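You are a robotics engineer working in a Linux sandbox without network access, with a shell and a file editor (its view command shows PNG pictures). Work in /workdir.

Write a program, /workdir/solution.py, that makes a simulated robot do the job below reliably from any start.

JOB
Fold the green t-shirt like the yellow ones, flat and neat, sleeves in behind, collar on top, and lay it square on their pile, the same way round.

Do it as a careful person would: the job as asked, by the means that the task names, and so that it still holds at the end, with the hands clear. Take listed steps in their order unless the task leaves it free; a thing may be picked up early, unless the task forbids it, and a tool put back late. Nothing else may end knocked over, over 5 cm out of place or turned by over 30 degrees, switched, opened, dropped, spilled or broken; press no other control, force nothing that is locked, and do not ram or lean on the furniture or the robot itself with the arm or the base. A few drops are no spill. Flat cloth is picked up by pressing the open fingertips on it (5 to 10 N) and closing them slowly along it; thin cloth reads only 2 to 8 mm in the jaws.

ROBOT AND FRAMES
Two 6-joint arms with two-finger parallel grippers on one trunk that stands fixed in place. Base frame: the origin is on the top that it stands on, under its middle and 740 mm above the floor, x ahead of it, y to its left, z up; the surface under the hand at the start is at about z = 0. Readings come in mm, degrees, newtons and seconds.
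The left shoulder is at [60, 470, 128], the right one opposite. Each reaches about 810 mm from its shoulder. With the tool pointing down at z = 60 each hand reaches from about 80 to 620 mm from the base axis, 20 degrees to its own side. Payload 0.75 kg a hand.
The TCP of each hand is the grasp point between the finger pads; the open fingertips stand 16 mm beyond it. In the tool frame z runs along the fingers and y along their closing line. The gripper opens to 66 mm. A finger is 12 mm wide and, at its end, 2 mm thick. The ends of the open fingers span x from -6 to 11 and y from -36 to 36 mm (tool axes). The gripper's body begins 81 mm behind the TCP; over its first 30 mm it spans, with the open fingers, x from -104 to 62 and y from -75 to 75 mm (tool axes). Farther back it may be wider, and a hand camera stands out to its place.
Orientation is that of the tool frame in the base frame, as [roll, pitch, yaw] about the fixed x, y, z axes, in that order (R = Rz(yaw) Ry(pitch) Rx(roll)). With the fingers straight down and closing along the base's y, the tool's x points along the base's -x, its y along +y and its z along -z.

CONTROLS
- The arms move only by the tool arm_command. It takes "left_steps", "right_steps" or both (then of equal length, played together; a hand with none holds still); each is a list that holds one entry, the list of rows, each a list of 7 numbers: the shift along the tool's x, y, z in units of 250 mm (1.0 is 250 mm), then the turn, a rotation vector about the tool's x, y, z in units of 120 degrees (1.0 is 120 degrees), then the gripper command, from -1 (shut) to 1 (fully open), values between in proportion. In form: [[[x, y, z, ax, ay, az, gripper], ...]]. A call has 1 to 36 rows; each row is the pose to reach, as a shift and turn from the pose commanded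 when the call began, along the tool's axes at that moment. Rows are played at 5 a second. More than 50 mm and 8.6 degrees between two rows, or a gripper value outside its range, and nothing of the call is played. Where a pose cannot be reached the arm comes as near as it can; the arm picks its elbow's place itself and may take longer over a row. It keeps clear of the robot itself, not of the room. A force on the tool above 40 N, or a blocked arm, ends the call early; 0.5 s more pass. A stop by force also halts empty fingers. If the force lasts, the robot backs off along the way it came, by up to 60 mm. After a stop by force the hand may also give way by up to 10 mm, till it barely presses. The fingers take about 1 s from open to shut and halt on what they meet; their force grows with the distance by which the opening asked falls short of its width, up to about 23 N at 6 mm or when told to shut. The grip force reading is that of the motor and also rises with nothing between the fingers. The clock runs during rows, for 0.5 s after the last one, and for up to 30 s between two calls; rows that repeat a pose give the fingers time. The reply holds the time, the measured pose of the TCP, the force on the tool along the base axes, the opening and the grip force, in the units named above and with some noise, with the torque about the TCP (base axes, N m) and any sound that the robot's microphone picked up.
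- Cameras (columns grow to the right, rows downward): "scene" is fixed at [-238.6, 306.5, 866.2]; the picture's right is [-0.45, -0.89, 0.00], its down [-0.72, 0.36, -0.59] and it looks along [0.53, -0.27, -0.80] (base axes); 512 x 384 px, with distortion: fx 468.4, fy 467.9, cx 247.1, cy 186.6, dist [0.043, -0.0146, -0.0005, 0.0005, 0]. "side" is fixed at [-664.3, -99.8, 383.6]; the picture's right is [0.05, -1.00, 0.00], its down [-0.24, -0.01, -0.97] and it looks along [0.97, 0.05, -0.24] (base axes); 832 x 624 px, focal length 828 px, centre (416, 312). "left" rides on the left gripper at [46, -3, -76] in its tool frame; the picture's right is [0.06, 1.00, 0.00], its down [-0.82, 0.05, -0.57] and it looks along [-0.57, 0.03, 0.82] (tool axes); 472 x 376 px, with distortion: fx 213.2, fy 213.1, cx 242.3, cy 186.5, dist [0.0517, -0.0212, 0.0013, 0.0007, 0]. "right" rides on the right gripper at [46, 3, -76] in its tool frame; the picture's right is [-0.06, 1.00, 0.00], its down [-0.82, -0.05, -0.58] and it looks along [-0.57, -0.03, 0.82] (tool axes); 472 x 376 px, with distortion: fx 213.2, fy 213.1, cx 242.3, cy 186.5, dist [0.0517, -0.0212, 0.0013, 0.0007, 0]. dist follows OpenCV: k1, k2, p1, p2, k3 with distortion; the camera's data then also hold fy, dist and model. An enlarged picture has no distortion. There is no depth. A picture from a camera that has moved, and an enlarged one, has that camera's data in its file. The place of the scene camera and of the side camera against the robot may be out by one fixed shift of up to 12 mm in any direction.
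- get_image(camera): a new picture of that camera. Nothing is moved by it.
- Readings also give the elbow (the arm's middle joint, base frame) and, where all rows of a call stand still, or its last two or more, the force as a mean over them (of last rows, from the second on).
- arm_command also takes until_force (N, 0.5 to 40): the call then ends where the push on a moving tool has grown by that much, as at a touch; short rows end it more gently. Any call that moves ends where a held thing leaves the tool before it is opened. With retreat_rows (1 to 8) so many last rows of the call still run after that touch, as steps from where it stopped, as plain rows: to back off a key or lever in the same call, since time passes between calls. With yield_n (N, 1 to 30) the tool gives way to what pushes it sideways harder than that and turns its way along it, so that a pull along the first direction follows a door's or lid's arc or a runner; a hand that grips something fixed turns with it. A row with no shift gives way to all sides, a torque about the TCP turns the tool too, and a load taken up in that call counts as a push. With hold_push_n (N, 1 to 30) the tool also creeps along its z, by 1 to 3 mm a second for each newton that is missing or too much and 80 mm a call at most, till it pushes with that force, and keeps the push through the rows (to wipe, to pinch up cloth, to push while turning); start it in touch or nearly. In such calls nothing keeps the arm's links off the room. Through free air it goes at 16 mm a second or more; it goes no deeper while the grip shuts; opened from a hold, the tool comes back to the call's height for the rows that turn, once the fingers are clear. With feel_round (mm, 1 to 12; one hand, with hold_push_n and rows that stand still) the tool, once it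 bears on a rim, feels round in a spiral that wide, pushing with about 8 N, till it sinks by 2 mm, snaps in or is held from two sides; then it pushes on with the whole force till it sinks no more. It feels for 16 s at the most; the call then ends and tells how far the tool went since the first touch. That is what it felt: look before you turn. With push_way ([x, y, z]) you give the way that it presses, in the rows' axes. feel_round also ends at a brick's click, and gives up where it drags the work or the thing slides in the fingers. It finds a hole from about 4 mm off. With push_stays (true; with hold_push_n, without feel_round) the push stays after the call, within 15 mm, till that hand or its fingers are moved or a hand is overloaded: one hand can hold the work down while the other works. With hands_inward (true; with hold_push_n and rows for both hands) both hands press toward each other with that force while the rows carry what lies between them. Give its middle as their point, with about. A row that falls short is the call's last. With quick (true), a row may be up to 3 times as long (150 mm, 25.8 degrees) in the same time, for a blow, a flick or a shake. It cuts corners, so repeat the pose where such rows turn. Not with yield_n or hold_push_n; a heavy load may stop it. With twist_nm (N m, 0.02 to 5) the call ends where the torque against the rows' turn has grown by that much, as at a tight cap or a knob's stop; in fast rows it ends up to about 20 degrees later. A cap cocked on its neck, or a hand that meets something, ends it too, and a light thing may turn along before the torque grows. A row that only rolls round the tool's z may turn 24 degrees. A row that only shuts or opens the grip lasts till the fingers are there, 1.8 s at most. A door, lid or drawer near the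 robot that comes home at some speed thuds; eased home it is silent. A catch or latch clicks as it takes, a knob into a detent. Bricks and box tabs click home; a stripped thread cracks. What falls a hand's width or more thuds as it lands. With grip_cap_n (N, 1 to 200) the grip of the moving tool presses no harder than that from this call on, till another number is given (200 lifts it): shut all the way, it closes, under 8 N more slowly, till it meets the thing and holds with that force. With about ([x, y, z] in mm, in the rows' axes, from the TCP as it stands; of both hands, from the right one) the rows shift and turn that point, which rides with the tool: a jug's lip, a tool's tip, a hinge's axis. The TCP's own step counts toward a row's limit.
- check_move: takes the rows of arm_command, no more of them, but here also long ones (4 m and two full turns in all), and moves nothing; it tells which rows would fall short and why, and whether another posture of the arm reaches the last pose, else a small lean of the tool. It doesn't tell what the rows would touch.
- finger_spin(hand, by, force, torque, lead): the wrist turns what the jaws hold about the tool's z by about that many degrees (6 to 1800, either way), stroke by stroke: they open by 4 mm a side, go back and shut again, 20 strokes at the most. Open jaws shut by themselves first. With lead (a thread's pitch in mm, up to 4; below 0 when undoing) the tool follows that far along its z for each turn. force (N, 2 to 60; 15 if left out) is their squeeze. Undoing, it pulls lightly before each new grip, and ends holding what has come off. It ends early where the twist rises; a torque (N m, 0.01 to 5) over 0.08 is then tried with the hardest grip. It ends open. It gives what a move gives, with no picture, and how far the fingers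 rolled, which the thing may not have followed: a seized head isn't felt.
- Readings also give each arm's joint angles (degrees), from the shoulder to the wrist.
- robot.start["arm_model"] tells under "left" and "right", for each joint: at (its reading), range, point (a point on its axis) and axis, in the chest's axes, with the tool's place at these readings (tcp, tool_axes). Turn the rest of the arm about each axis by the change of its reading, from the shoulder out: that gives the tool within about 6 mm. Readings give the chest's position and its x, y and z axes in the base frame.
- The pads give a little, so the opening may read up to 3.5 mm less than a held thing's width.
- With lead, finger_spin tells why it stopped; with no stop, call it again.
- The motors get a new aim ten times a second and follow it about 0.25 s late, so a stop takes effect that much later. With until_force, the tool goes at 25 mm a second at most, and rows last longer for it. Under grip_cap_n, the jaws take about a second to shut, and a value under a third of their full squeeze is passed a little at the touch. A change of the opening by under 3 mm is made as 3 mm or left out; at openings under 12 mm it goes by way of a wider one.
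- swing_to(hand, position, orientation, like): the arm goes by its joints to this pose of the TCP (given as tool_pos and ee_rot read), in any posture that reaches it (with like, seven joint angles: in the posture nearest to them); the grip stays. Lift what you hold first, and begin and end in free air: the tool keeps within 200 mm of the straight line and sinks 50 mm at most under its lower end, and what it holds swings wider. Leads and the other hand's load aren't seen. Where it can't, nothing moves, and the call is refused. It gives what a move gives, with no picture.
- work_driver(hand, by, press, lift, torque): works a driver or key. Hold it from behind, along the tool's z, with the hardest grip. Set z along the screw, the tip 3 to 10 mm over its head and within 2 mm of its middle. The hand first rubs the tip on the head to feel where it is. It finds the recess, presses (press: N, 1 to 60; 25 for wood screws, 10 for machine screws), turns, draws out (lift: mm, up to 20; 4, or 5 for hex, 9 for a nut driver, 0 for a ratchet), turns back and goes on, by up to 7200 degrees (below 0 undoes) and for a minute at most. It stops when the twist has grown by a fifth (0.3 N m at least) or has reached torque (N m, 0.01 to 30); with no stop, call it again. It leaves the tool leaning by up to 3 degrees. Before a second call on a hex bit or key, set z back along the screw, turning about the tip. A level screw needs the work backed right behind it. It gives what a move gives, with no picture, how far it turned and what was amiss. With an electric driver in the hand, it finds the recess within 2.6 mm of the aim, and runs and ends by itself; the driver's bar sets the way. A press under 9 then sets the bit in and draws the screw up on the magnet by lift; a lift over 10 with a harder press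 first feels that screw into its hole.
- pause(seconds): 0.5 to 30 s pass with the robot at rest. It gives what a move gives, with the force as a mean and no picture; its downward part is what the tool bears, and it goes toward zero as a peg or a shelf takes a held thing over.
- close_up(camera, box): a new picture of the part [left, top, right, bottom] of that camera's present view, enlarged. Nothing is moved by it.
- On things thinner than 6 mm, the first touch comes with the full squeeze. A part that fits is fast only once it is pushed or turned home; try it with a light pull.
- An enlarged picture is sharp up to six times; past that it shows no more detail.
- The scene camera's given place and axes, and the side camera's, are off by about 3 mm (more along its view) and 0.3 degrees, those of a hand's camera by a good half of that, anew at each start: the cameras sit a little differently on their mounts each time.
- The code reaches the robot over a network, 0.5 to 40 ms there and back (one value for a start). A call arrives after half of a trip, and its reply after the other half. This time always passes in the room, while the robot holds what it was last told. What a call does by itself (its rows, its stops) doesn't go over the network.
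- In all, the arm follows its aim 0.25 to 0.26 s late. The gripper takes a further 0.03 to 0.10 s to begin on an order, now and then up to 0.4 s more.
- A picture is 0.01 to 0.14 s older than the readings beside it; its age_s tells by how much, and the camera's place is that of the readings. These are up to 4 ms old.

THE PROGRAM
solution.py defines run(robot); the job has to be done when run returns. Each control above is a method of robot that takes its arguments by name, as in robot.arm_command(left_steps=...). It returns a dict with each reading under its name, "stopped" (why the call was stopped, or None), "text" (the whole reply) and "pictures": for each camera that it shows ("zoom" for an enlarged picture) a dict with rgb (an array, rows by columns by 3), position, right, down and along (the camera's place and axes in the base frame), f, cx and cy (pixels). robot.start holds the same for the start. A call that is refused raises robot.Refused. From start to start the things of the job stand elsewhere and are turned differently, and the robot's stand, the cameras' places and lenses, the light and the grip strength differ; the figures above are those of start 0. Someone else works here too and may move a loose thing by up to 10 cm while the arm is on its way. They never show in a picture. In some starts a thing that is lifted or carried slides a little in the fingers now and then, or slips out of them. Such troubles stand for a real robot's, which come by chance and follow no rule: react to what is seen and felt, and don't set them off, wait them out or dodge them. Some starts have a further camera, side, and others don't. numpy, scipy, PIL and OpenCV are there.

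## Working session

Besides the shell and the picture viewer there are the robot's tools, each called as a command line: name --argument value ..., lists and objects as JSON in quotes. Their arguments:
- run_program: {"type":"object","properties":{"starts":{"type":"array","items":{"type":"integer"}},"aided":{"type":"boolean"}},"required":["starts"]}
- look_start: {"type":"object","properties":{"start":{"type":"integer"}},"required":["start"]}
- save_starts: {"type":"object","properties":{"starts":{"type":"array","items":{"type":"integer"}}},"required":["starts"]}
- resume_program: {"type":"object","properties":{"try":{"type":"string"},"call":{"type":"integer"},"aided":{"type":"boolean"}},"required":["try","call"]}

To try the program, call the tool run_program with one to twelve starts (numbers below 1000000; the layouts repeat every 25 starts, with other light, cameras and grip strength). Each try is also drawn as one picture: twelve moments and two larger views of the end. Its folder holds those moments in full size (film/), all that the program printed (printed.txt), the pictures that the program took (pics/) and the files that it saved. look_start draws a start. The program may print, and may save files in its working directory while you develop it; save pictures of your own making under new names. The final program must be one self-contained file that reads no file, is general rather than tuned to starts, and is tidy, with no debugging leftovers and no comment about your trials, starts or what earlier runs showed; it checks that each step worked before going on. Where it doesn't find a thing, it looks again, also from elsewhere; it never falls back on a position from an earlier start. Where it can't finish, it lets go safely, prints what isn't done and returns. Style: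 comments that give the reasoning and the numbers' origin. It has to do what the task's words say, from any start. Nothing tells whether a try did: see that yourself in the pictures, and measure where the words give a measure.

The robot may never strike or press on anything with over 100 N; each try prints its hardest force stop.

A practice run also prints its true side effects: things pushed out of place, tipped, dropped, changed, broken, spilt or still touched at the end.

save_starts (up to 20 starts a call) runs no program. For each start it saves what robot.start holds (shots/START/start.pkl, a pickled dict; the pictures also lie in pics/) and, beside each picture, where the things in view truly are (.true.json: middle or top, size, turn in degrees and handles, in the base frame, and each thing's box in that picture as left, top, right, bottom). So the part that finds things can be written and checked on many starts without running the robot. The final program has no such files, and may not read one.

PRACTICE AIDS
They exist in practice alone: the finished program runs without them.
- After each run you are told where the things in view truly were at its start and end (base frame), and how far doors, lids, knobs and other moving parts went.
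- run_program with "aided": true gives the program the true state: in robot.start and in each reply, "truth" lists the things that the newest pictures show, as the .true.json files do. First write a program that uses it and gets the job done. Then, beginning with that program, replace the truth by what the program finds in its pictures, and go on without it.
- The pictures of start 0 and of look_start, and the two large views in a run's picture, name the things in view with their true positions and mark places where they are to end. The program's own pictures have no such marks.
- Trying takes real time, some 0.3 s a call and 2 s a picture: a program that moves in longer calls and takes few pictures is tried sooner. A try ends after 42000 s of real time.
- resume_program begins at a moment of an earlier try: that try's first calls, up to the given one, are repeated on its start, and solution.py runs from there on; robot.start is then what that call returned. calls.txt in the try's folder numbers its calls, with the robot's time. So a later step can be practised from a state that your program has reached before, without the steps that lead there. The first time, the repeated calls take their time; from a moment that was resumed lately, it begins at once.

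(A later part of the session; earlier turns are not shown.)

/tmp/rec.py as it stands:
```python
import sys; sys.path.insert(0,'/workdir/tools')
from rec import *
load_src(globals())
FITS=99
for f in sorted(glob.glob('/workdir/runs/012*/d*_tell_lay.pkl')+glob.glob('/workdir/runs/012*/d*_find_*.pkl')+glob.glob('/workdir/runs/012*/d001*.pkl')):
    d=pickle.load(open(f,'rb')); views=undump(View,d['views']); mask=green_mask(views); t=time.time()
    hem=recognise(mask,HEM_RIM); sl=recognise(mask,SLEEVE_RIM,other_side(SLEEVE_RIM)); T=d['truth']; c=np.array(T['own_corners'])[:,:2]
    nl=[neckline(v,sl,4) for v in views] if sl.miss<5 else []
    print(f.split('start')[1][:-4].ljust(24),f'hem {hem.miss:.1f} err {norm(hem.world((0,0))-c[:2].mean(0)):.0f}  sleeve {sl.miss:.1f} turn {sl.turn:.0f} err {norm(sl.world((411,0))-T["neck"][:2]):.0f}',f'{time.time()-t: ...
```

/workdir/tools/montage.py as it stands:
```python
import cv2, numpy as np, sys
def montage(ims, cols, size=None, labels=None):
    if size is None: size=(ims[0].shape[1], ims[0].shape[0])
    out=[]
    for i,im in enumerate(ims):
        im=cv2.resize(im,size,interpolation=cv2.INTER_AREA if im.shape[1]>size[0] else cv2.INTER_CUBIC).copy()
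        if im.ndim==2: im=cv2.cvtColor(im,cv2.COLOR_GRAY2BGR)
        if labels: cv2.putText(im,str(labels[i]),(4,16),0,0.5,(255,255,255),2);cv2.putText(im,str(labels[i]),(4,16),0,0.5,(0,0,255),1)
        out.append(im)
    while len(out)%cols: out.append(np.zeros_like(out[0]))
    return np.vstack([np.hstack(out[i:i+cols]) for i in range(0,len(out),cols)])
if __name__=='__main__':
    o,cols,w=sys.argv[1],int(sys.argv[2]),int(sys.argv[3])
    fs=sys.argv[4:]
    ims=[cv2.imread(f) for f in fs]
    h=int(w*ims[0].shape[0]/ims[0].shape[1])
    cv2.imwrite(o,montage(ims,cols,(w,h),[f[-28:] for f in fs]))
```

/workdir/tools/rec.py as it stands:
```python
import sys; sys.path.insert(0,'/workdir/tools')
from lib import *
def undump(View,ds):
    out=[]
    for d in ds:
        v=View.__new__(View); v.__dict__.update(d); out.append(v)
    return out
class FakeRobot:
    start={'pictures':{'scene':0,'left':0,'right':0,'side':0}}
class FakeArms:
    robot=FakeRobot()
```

View /workdir/view/top.jpg

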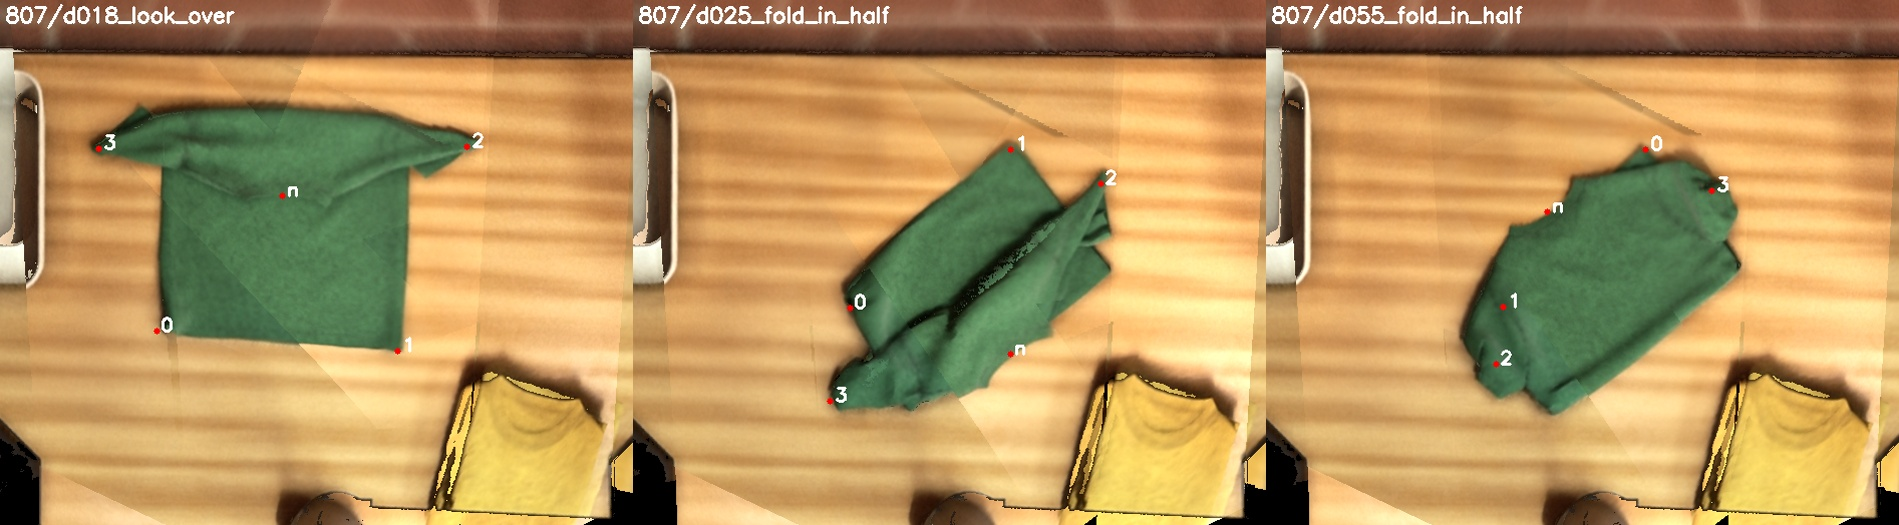

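```bash
cd /workdir; python3 tools/top.py view/top.jpg 4 runs/028_start803/d0{12,25,34,44,57,70}*.pkl $(ls runs/028_start806/d0*look_over.pkl | tail -5) runs/028_start802/d012*
```

```text
(no output)
```

View /workdir/view/top.jpg

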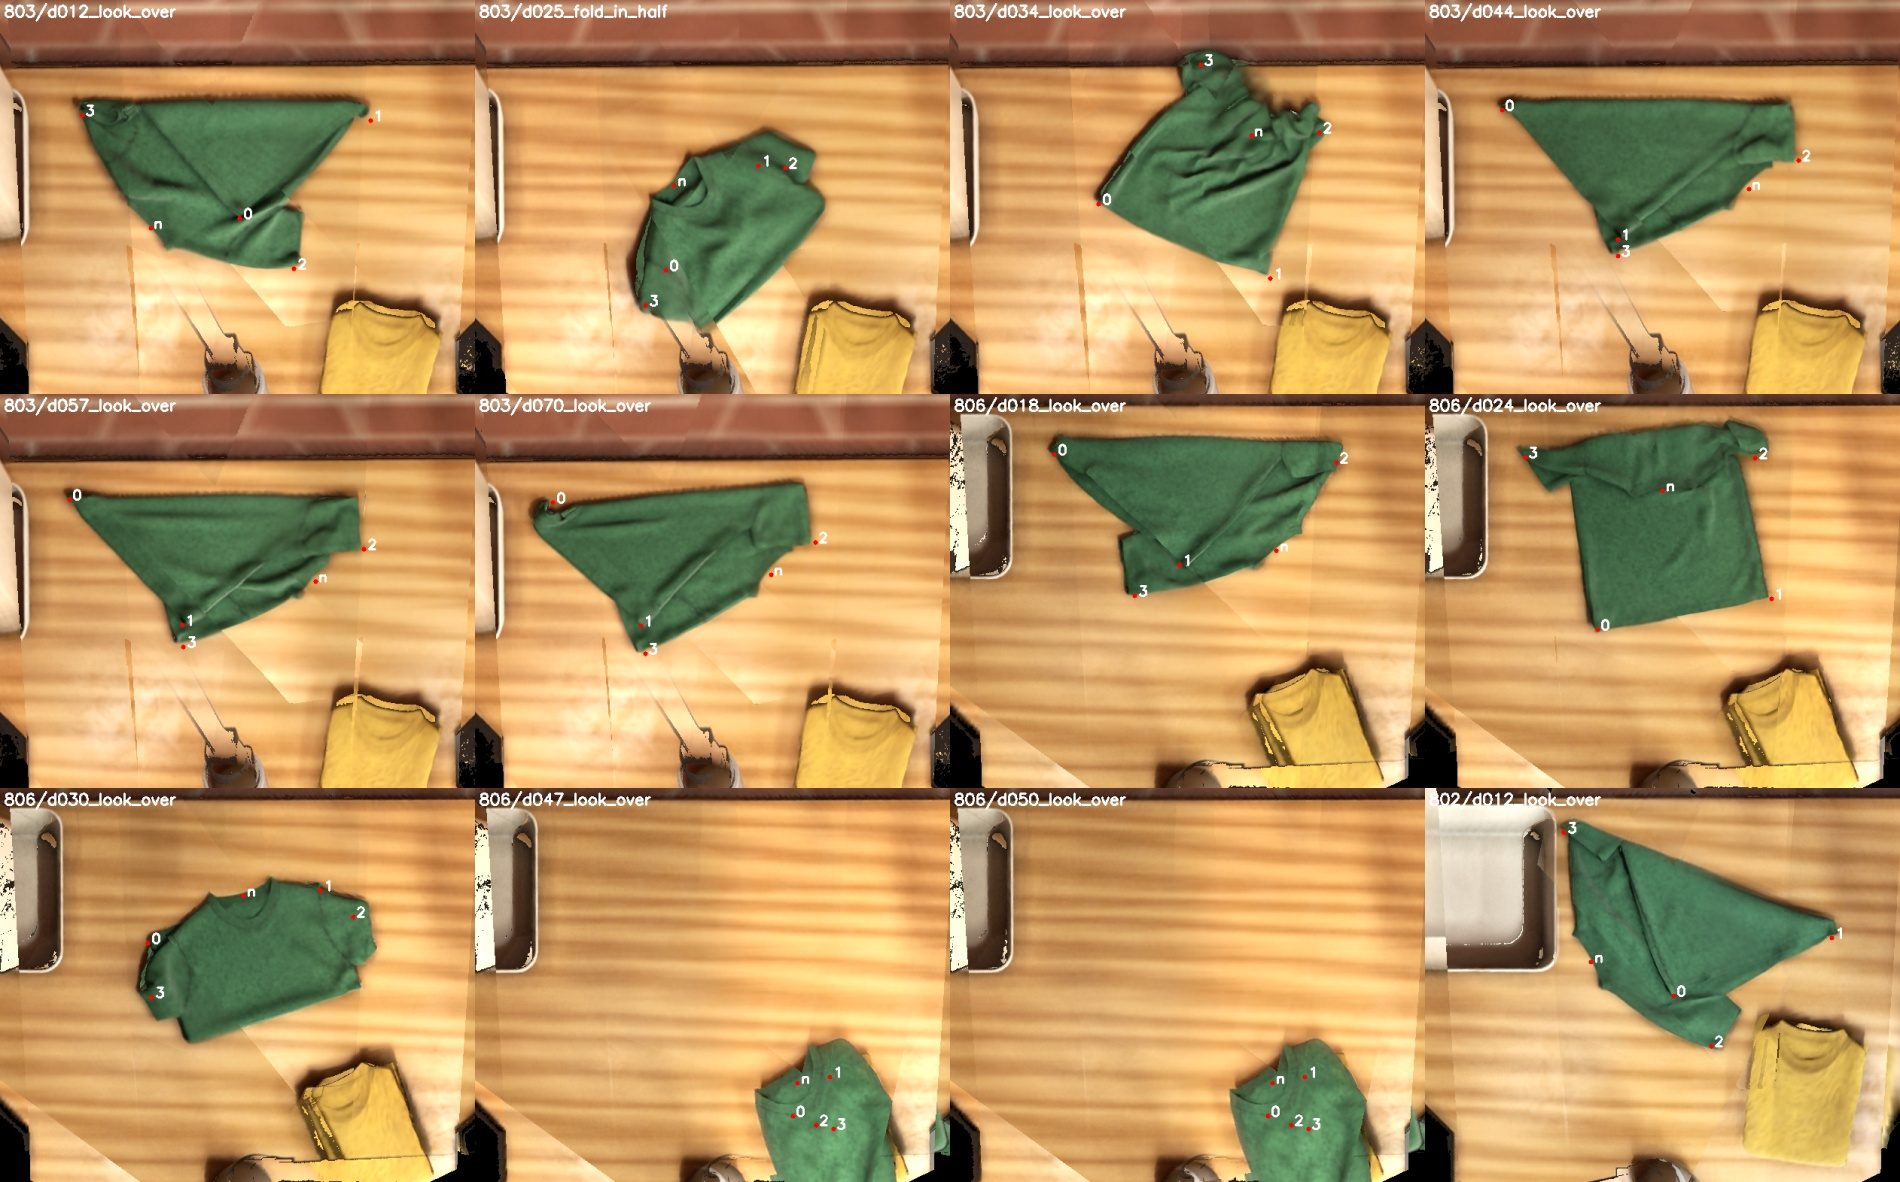

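```bash
cd /workdir; cat tools/halves.py | head -30; python3 tools/halves.py 028; awk '/> take_fold_line/{f=1} f{print} /> flaws/{if(f)exit}' runs/028_start806/log.txt | cut -c1-250 | grep -v crease | head -60
```

```text
"""halves.py RUN: each half fold in its own frame"""
import sys; sys.path.insert(0,'/workdir/tools')
from stages import *
ims=[]
for run in sorted(glob.glob(f'/workdir/runs/{sys.argv[1]}_start*')):
    for f in sorted(glob.glob(run+'/d*fold_in_half.pkl')):
        o=pickle.load(open(f,'rb'))['out']
        if o is None: continue
        lie=Lie(*o[1:3]); im,px,d=framed(f,lie,(130,470),(-280,280),8,.88)
        cv2.line(im,px((196,250)),px((196,-250)),(255,0,0),1); ims.append(im); print(run[-3:],lie.own(np.array(d['truth']['own_corners'])[:,:2]).round().tolist(),d['truth']['top_z'],round(lie.turn),round(o[4]['miss'],1))
cv2.imwrite('/workdir/view/sheet.jpg',montage(ims,3,(636,386)))
801 [[368.0, 143.0], [381.0, -147.0], [293.0, -201.0], [302.0, 212.0]] 36.0 20 1.6
802 [[374.0, 160.0], [370.0, -158.0], [299.0, -177.0], [333.0, 185.0]] 34.0 26 1.7
805 [[337.0, 163.0], [387.0, -111.0], [287.0, -151.0], [291.0, 203.0]] 35.0 37 3.9
806 [[379.0, 179.0], [382.0, -132.0], [323.0, -174.0], [287.0, 199.0]] 29.0 16 1.6
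807 [[384.0, 133.0], [399.0, -160.0], [288.0, -217.0], [312.0, 232.0]] 43.0 42 4.1
807 [[403.0, -149.0], [349.0, 120.0], [296.0, 172.0], [308.0, -186.0]] 36.0 37 0.9
808 [[367.0, 148.0], [373.0, -137.0], [311.0, -161.0], [305.0, 195.0]] 36.0 9 3.1
812 [[391.0, 157.0], [368.0, -145.0], [314.0, -179.0], [309.0, 214.0]] 30.0 17 1.6
816 [[343.0, 143.0], [390.0, -143.0], [302.0, -184.0], [289.0, 184.0]] 36.0 25 2.7
819 [[397.0, 167.0], [320.0, -95.0], [301.0, -150.0], [330.0, 220.0]] 37.0 18 4.4
823 [[371.0, 167.0], [408.0, -155.0], [292.0, -211.0], [297.0, 195.0]] 42.0 44 2.0
824 [[343.0, 157.0], [390.0, -145.0], [275.0, -185.0], [344.0, 186.0]] 33.0 15 2.7
      > take_fold_line (Lie([ 119. -114.],16.3,m1.6)) t=208 real=4332
        > pinch ({left:fn,right:fn},52.0,8.0,7.5,4.5) t=208 real=4332
          #169 t=213.4 rows 17 real 12 l [450.  88. 142.] w 66.1 g 0.0 Fz 3 r [250.  30. 141.] w 65.7 g 0.0 Fz -2 
          > nip ({left:P([436.  83.   0.],y16,l[0. 0.]),right:P([289.  47.   0.],y16,l[19.  6.])},7.5) t=213 real=4347
            #172 t=216.1 rows 4 real 28 l [432.  85.  21.] w 50.9 g 0.0 Fz 2 r [287.  43.  33.] w 52.4 g 0.1 Fz 3 
            #173 t=217.3 rows 3 real 42 l [435.  81.  20.] w 50.9 g 0.0 Fz 4 r [287.  47.  24.] w 52.4 g 0.2 Fz 11 
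            #174 t=221.0 rows 6 real 177 l [430.  83.  33.] w 5.7 g 20.9 Fz -4 r [284.  40.  30.] w 3.0 g 20.1 Fz -2 
            SNAP 33 nip corners [[440, 142, 3], [507, -128, 1], [461, -183, 1], [341, 156, 1]] neck [503, 11, 2] open 0.48 top 36.0 pile [111.0, -215.0, 31.0] -67.0
            POSES {left:P([436.  80.  38.],y16,l[0. 0.]),right:P([286.  48.  37.],y16,l[19.  6.])} TIPS [434.  85.  19.] [288.  41.  15.]
          > release (right) t=221 real=4600
            #177 t=223.0 rows 5 real 65 r [268.  43.  65.] w 30.0 g 0.2 Fz -4 
            SNAP 34 release corners [[440, 141, 3], [507, -128, 1], [461, -183, 1], [341, 156, 1]] neck [503, 11, 2] open 0.49 top 39.0 pile [111.0, -215.0, 31.0] -67.0
            POSES {left:P([436.  80.  38.],y16,l[0. 0.]),right:P([269.  50.  77.],y16,l[19.  6.])} TIPS [435.  84.  21.] [272.  45.  50.]
          #180 t=226.2 rows 13 real 94 r [ 380. -305.  344.] w 66.1 g 0.0 Fz -7 
          #183 t=227.8 rows 5 real 36 r [ 386. -249.  350.] w 66.1 g 0.1 Fz 4 
          #185 t=231.3 rows 13 real 83 r [245.  55. 140.] w 66.1 g 0.0 Fz -3 
          > nip ({right:P([286.  71.   0.],y13,l[19.  5.])},10.0) t=231 real=4889
            #187 t=233.6 rows 4 real 46 r [283.  68.  31.] w 50.9 g 0.1 Fz 3 
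            #188 t=234.5 rows 2 real 22 r [284.  70.  24.] w 51.3 g 0.5 Fz 10 
            #189 t=238.2 rows 6 real 114 r [284.  63.  31.] w 6.5 g 25.0 Fz -2 
            SNAP 35 nip corners [[439, 139, 2], [493, -123, 1], [445, -175, 1], [343, 157, 1]] neck [500, 14, 2] open 0.46 top 43.0 pile [111.0, -215.0, 31.0] -67.0
            POSES {left:P([436.  80.  38.],y16,l[0. 0.]),right:P([285.  71.  34.],y13,l[19.  5.])} TIPS [436.  83.  25.] [289.  65.  15.]
      < take_fold_line {left:62.5,right:-98.5}
      > over_pile ({left:62.5,right:-98.5},(110,100,398),{left:0,right:0}) t=238 real=5076
      < over_pile {left:[125. -86. 440.],right:[ -17. -162.  440.]}
      > carry ({left:[125. -86. 440.],right:[ -17. -162.  440.]}) t=238 real=5076
        > guide ({left:[410.  64. 179.],right:[250.  48. 176.]},{left:[332.  22. 340.],right:[175. -11. 339.]},{left:[221. -36. 420.],right:[ 71. -93. 420.]},{left:[125. -86. 440.],right:[ -17. -162.  440.]}) t=238 real=5076
          #192 t=243.1 rows 19 real 127 l [113. -76. 441.] w 5.7 g 20.7 Fz -10 r [ -14. -157.  444.] w 6.5 g 24.8 Fz 10 
          SNAP 38 carry corners [[127, -85, 376], [156, -67, 220], [105, -114, 120], [41, -95, 331]] neck [172, -121, 359] open 0.11 top 456.0 pile [111.0, -215.0, 31.0] -67.0
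          POSES {left:P([125. -86. 440.],y41,l[  5. -45.]),right:P([ -17. -162.  440.],y38,l[ 4. 14.])} TIPS [118. -88. 434.] [ -19. -153.  430.]
      > over_pile ({left:62.5,right:-98.5},(95,72,355),{left:[-2. -1. -6.],right:[ -2.  -1. -10.]}) t=243 real=5207
      < over_pile {left:[133. -99. 403.],right:[  -3. -186.  407.]}
      > guide ({left:[133. -99. 403.],right:[  -3. -186.  407.]}) t=243 real=5207
        #195 t=244.2 rows 2 real 24 l [120. -90. 406.] w 5.7 g 20.5 Fz -10 r [   1. -182.  416.] w 6.5 g 24.9 Fz 7 
        SNAP 39 fold_onto_pile corners [[130, -96, 337], [152, -83, 179], [105, -138, 82], [44, -118, 298]] neck [178, -128, 319] open 0.1 top 427.0 pile [111.0, -215.0, 31.0] -67.0
        POSES {left:P([133. -99. 403.],y46,l[  6. -45.]),right:P([  -3. -186.  407.],y43,l[ 5. 14.])} TIPS [ 125. -102.  398.] [  -5. -180.  401.]
      > over_pile ({left:62.5,right:-98.5},(35,11,301),{left:[-3. -2. -5.],right:[-3. -2. -7.]}) t=244 real=5234
      < over_pile {left:[ 158. -153.  348.],right:[  23. -241.  350.]}
      > over_pile ({left:62.5,right:-98.5},(-25,-52,247),{left:[-3. -2. -5.],right:[-3. -2. -7.]}) t=244 real=5234
      < over_pile {left:[ 183. -208.  294.],right:[  50. -298.  296.]}
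      > guide ({left:[ 158. -153.  348.],right:[  23. -241.  350.]},{left:[ 183. -208.  294.],right:[  50. -298.  296.]}) t=244 real=5234
        #198 t=246.5 rows 8 real 51 l [ 165. -196.  298.] w 5.7 g 20.6 Fz 3 r [  59. -297.  311.] w 6.5 g 24.0 Fz 5 
        SNAP 40 fold_onto_pile corners [[179, -201, 234], [201, -178, 79], [117, -170, 46], [97, -230, 191]] neck [226, -239, 216] open 0.11 top 320.0 pile [111.0, -215.0, 31.0] -67.0
        POSES {left:P([ 183. -208.  294.],y47,l[  8. -44.]),right:P([  50. -298.  296.],y44,l[ 7. 13.])} TIPS [ 174. -208.  293.] [  49. -295.  294.]
      > over_pile ({left:62.5,right:-98.5},(-55,-92,215),{left:[-3. -2. -1.],right:[-3. -2. -2.]}) t=246 real=5289
      < over_pile {left:[ 195. -235.  258.],right:[  68. -334.  259.]}
      > over_pile ({left:62.5,right:-98.5},(-85,-147,168),{left:[-3. -2. -1.],right:[-3. -2. -2.]}) t=246 real=5289
      < over_pile {left:[ 204. -264.  211.],right:[  94. -382.  212.]}
      > guide ({left:[ 195. -235.  258.],right:[  68. -334.  259.]},{left:[ 204. -264.  211.],right:[  94. -382.  212.]}) t=246 real=5289
        #201 t=248.4 rows 6 real 100 l [ 183. -253.  212.] w 5.7 g 20.1 Fz 3 r [ 109. -387.  230.] w 6.5 g 24.4 Fz 4 
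        SNAP 41 fold_onto_pile corners [[198, -256, 150], [208, -211, 65], [117, -173, 50], [124, -302, 109]] neck [252, -294, 135] open 0.18 top 238.0 pile [111.0, -215.0, 31.0] -67.0
        POSES {left:P([ 204. -264.  211.],y60,l[ 12. -59.]),right:P([  94. -382.  212.],y57,l[0. 0.])} TIPS [ 195. -265.  208.] [  96. -380.  214.]
      > over_pile ({left:62.5,right:-98.5},(-65,-107,155),{left:[-1. -1. -2.],right:[-1. -1.  2.]}) t=248 real=5393
      < over_pile {left:[ 197. -245.  199.],right:[  73. -348.  195.]}
      > over_pile ({left:62.5,right:-98.5},(-30,-50,115),{left:[-1. -1. -2.],right:[-1. -1.  2.]}) t=248 real=5393
      < over_pile {left:[ 184. -212.  159.],right:[  47. -297.  155.]}
      > over_pile ({left:62.5,right:-98.5},(10,8,73),{left:[-1. -1. -2.],right:[-1. -1.  2.]}) t=248 real=5393
      < over_pile {left:[ 168. -176.  117.],right:[  23. -245.  113.]}
      > over_pile ({left:62.5,right:-98.5},(72,78,24),{left:[-1. -1. -2.],right:[-1. -1.  2.]}) t=248 real=5393
      < over_pile {left:[ 142. -119.   68.],right:[  -7. -181.   64.]}
```

View /workdir/view/sheet.jpg

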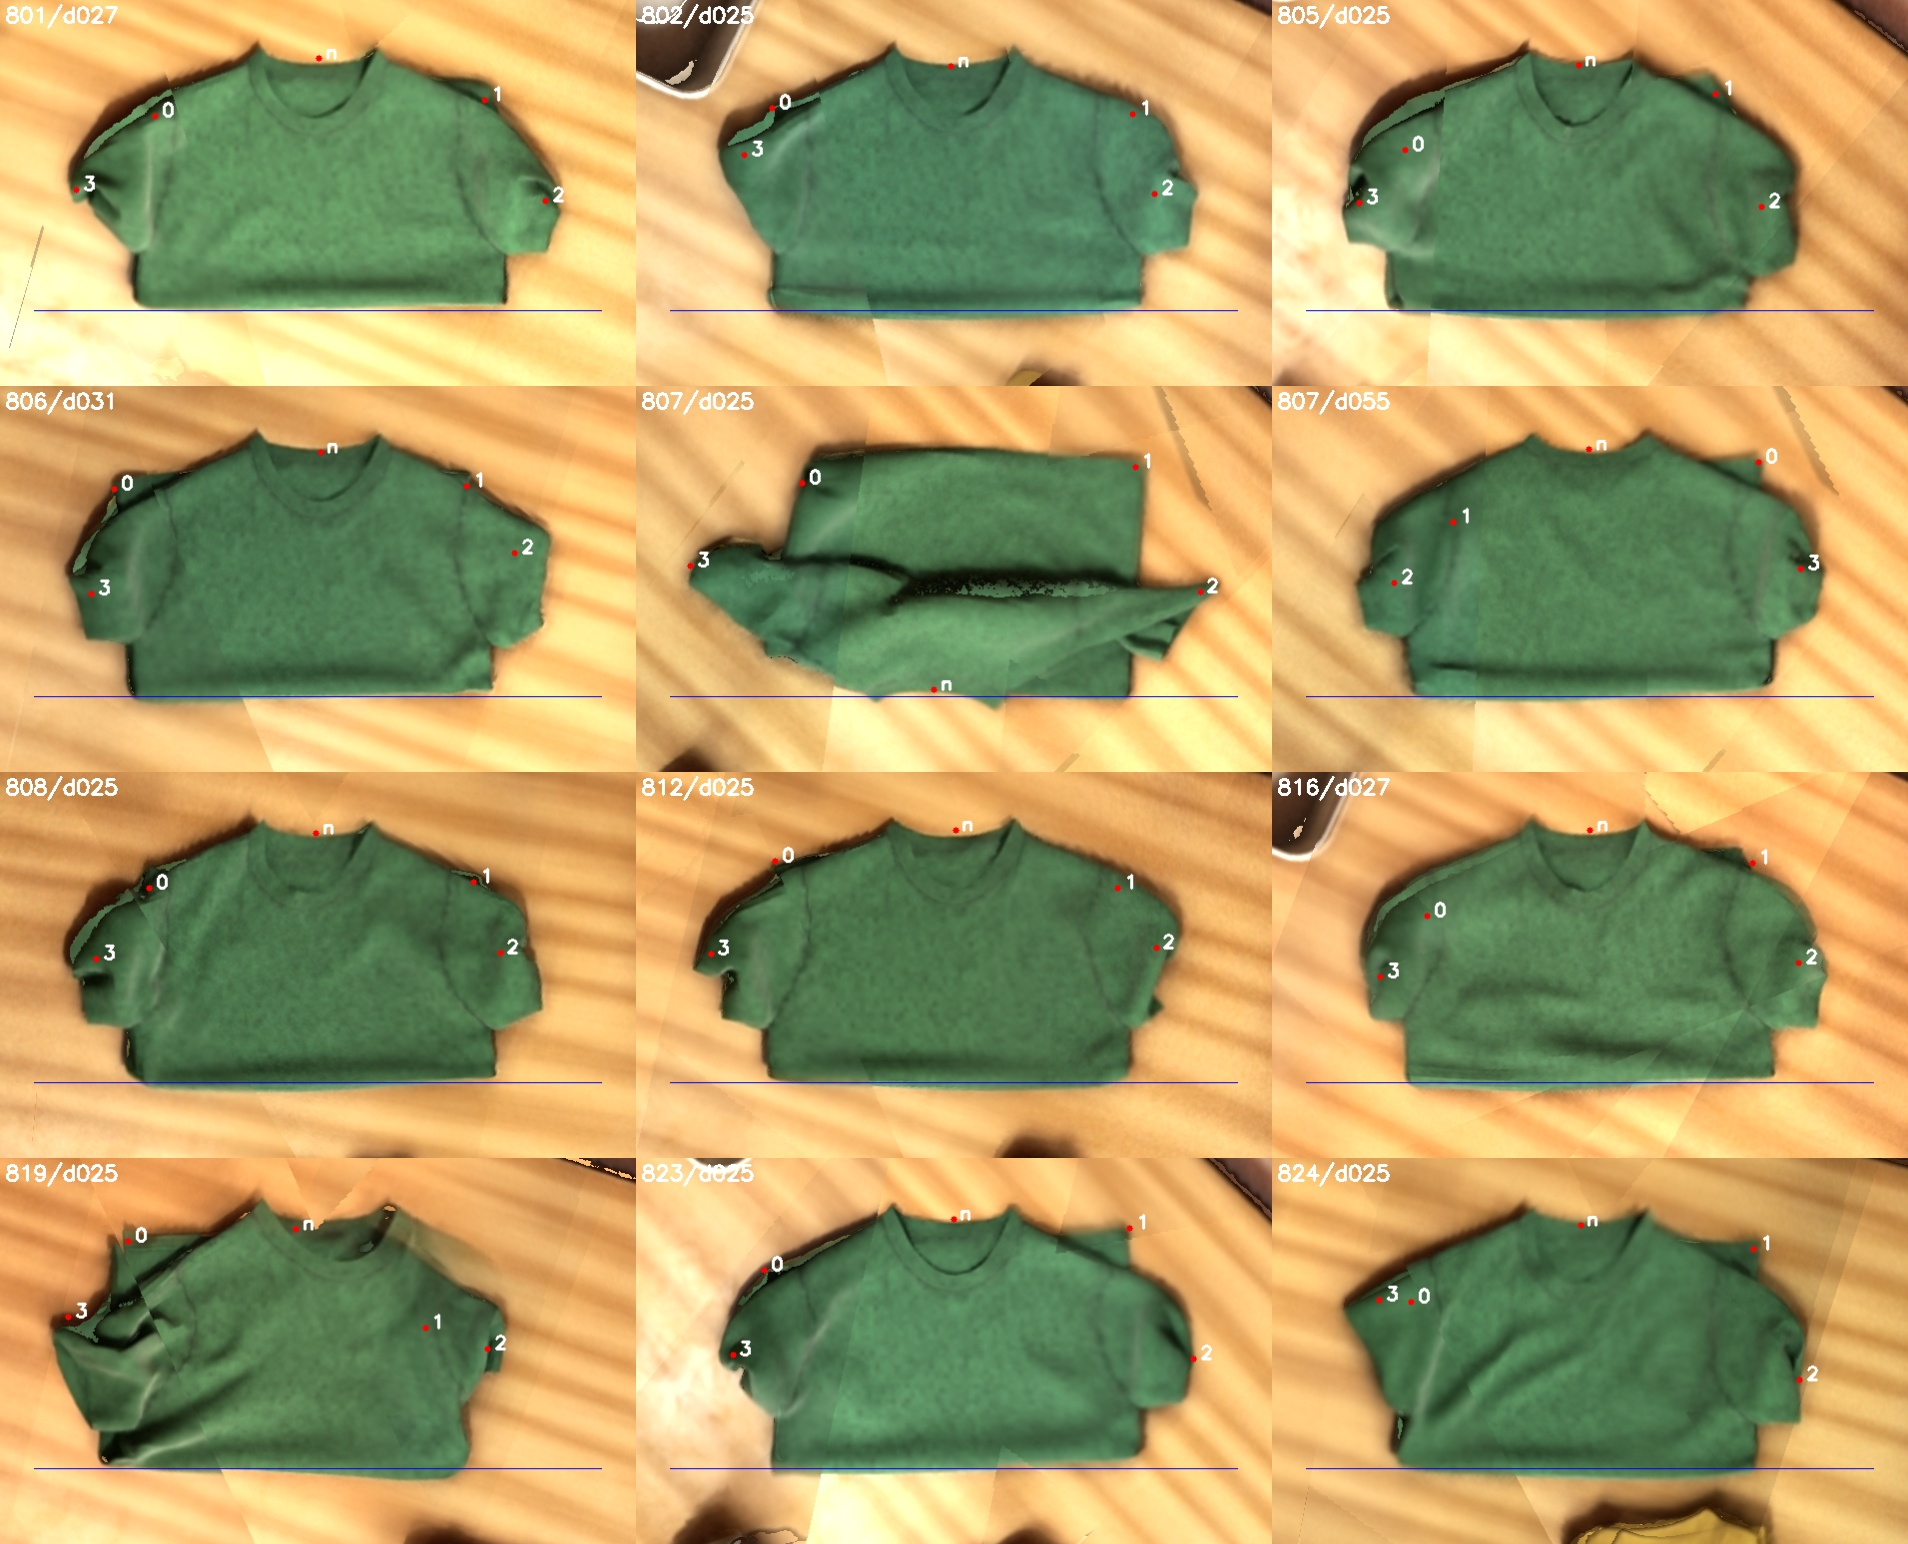

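```bash
cd /workdir; cat tools/off5.py; cat tools/hmap.py | head -30; python3 tools/off5.py 'runs/028_start*/d*flaws.pkl' 2>&1 | cut -c1-220; python3 tools/hmap.py 'runs/028_start8[012][1235689]/d*flaws.pkl'
```

```text
"""flaws on dumps"""
import sys; sys.path.insert(0,'/workdir/tools')
from top import *
np.set_printoptions(precision=0,suppress=True,linewidth=200)
ims=[]
for pat in sys.argv[1:]:
  for f in sorted(glob.glob(pat)):
    d=pickle.load(open(f,'rb')); vs=undump(View,d['views']); tp=d['pile']
    F=Folder.__new__(Folder); F.room=Room.__new__(Room); p=F.room.pile=Pile.__new__(Pile); p.origin,p.turn,p.top=np.array(tp['centre'][:2]),wrap(tp['yaw']+90),42.; F.room.to_pile=signed_distance(filled(p.outline()))
    if 'est' in d: vars(p).update(d['est'])
    F.look_at_pile=lambda:vs; L_={}
    def tr(fr,ev,arg):
        if fr.f_code.co_name=='flaws':
            if ev=='return': L_.update(fr.f_locals)
            return tr
    sys.settrace(tr); out=F.flaws(); sys.settrace(None)
    print(f.split('runs/')[-1],'top',d['truth']['top_z'],out); 
    print('    box',L_['low'],L_['high'],'near/far %.0f %.0f right/left %.0f %.0f middle %.0f'%tuple(L_[k] for k in('near','far','right','left','middle')),'fill %.2f'%(L_['mask'].sum()*CELL**2/np.prod(L_['high']-L_['low'])),'collar',round(L_['collar'].miss,1),round(wrap(L_['collar'].turn-p.turn)),'yellow',signed_distance(L_['mask'])[L_['yellow']].max() if L_['yellow'].any() else None)
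    ax=np.arange(168,-168,-.7); g=plane(ax,ax,60); g[...,:2]=p.world(g[...,:2]); m=lookup(np.float32(L_['mask']),g[...,:2])>.5
    v=min((v for v in vs if v.camera in HANDS),key=lambda v:norm(v.pos[:2]-p.origin)); im=np.uint8(np.clip(v.sample(g)[0][...,::-1]*1.3,0,255)).copy(); im[m&~ndimage.binary_erosion(m)]=(255,0,0)
    cv2.rectangle(im,(int((168-94.5)/.7),int((168-114.5)/.7)),(int((168+94.5)/.7),int((168+114.5)/.7)),(0,0,255),1); cv2.putText(im,f.split('runs/')[-1][:17],(5,22),0,.7,(255,255,255),2); ims.append(im)
cv2.imwrite('view/sheet.jpg',montage(ims,4,(480,480)))
"""hmap.py globs: height maps of packets by plane sweep over the hand views of flaws dumps"""
import sys; sys.path.insert(0,'/workdir/tools')
from top import *
def hmap(vs,c,h,res=1.):
    ax=np.arange(150,-150,-res); zs=np.arange(36,104,1.5); S=[]
    for z in zs:
        g=plane(ax,ax,z); g[...,:2]=placed(g[...,:2],c,h); T=[]
        for v in vs:
            rgb,seen=v.sample(g); l=np.log(rgb[...,1]+10); t=cv2.GaussianBlur(l,(0,0),1./res)-cv2.GaussianBlur(l,(0,0),4/res); ok=seen&(greenness(rgb)>.5)
            t=t*ok; T.append(t/np.sqrt(cv2.GaussianBlur(t*t,(0,0),5/res)+1e-5))
        S.append(cv2.GaussianBlur(sum(T)**2-sum(t*t for t in T),(0,0),6/res))
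    S=np.array(S); Z=zs[S.argmax(0)]; g=plane(ax,ax,60); g[...,:2]=placed(g[...,:2],c,h); g[...,2]=Z
    v=min(vs,key=lambda v:norm(v.pos[:2]-c)); g0=g.copy(); g0[...,2]=60; rgb,seen=v.sample(g0)
    m=sum(np.float32(greenness(w.sample(g0)[0])>.5)*w.sample(g0)[1] for w in vs)>=2
    return np.where(m,Z,np.nan),rgb
if __name__=='__main__':
    ims=[]
    for pat in sys.argv[1:]:
      for f in sorted(glob.glob(pat)):
        d=pickle.load(open(f,'rb')); vs=[v for v in undump(View,d['views']) if v.camera in HANDS]; tp=d['pile']
        Z,rgb=hmap(vs,np.array(tp['centre'][:2]),wrap(tp['yaw']+90))
        im=cv2.applyColorMap(np.uint8(np.clip((np.nan_to_num(Z,nan=40)-40)*5,0,255)),cv2.COLORMAP_TURBO); im[np.isnan(Z)]=0
        im=cv2.resize(im,(480,480)); k=1.6
        for a in range(-100,101,33):
            for b in range(-80,81,32):
                z=np.nanmedian(Z[150-a-6:150-a+6,150-b-6:150-b+6])
                if z==z: cv2.putText(im,f'{z:.0f}',(int((150-b)*k)-12,int((150-a)*k)+5),0,.55,(0,0,0),2)
        cv2.rectangle(im,(int((150-94.5)*k),int((150-114.5)*k)),(int((150+94.5)*k),int((150+114.5)*k)),(255,255,255),1)
        cv2.putText(im,f.split('runs/')[-1][:17]+f" top {d['truth']['top_z']:.0f}",(5,22),0,.7,(255,255,255),2); ims.append(im)
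    cv2.imwrite('view/sheet.jpg',montage(ims,4,(480,480)))
028_start801/d038_flaws.pkl top 80.0 []
    box [-112. -113.] [120.  82.] near/far -105 117 right/left -107 80 middle -17 fill 0.87 collar 1.5 3 yellow None
028_start802/d036_flaws.pkl top 81.0 []
    box [-119. -110.] [120.  98.] near/far -112 119 right/left -108 90 middle -22 fill 0.86 collar 1.5 -1 yellow None
Traceback (most recent call last):
  File "/workdir/tools/off5.py", line 16, in <module>
    sys.settrace(tr); out=F.flaws(); sys.settrace(None)
                          ~~~~~~~^^
  File "/workdir/src/i_job.py", line 265, in flaws
    demand(mask[self.room.to_pile < 0].mean() > .5, 'it does not lie on the pile')
    ~~~~~~^^^^^^^^^^^^^^^^^^^^^^^^^^^^^^^^^^^^^^^^^^^^^^^^^^^^^^^^^^^^^^^^^^^^^^^^
  File "/workdir/src/a_head.py", line 27, in demand
    raise Setback(complaint)
top.Setback: it does not lie on the pile/workdir/tools/hmap.py:26: RuntimeWarning: All-NaN slice encountered
  z=np.nanmedian(Z[150-a-6:150-a+6,150-b-6:150-b+6])
```

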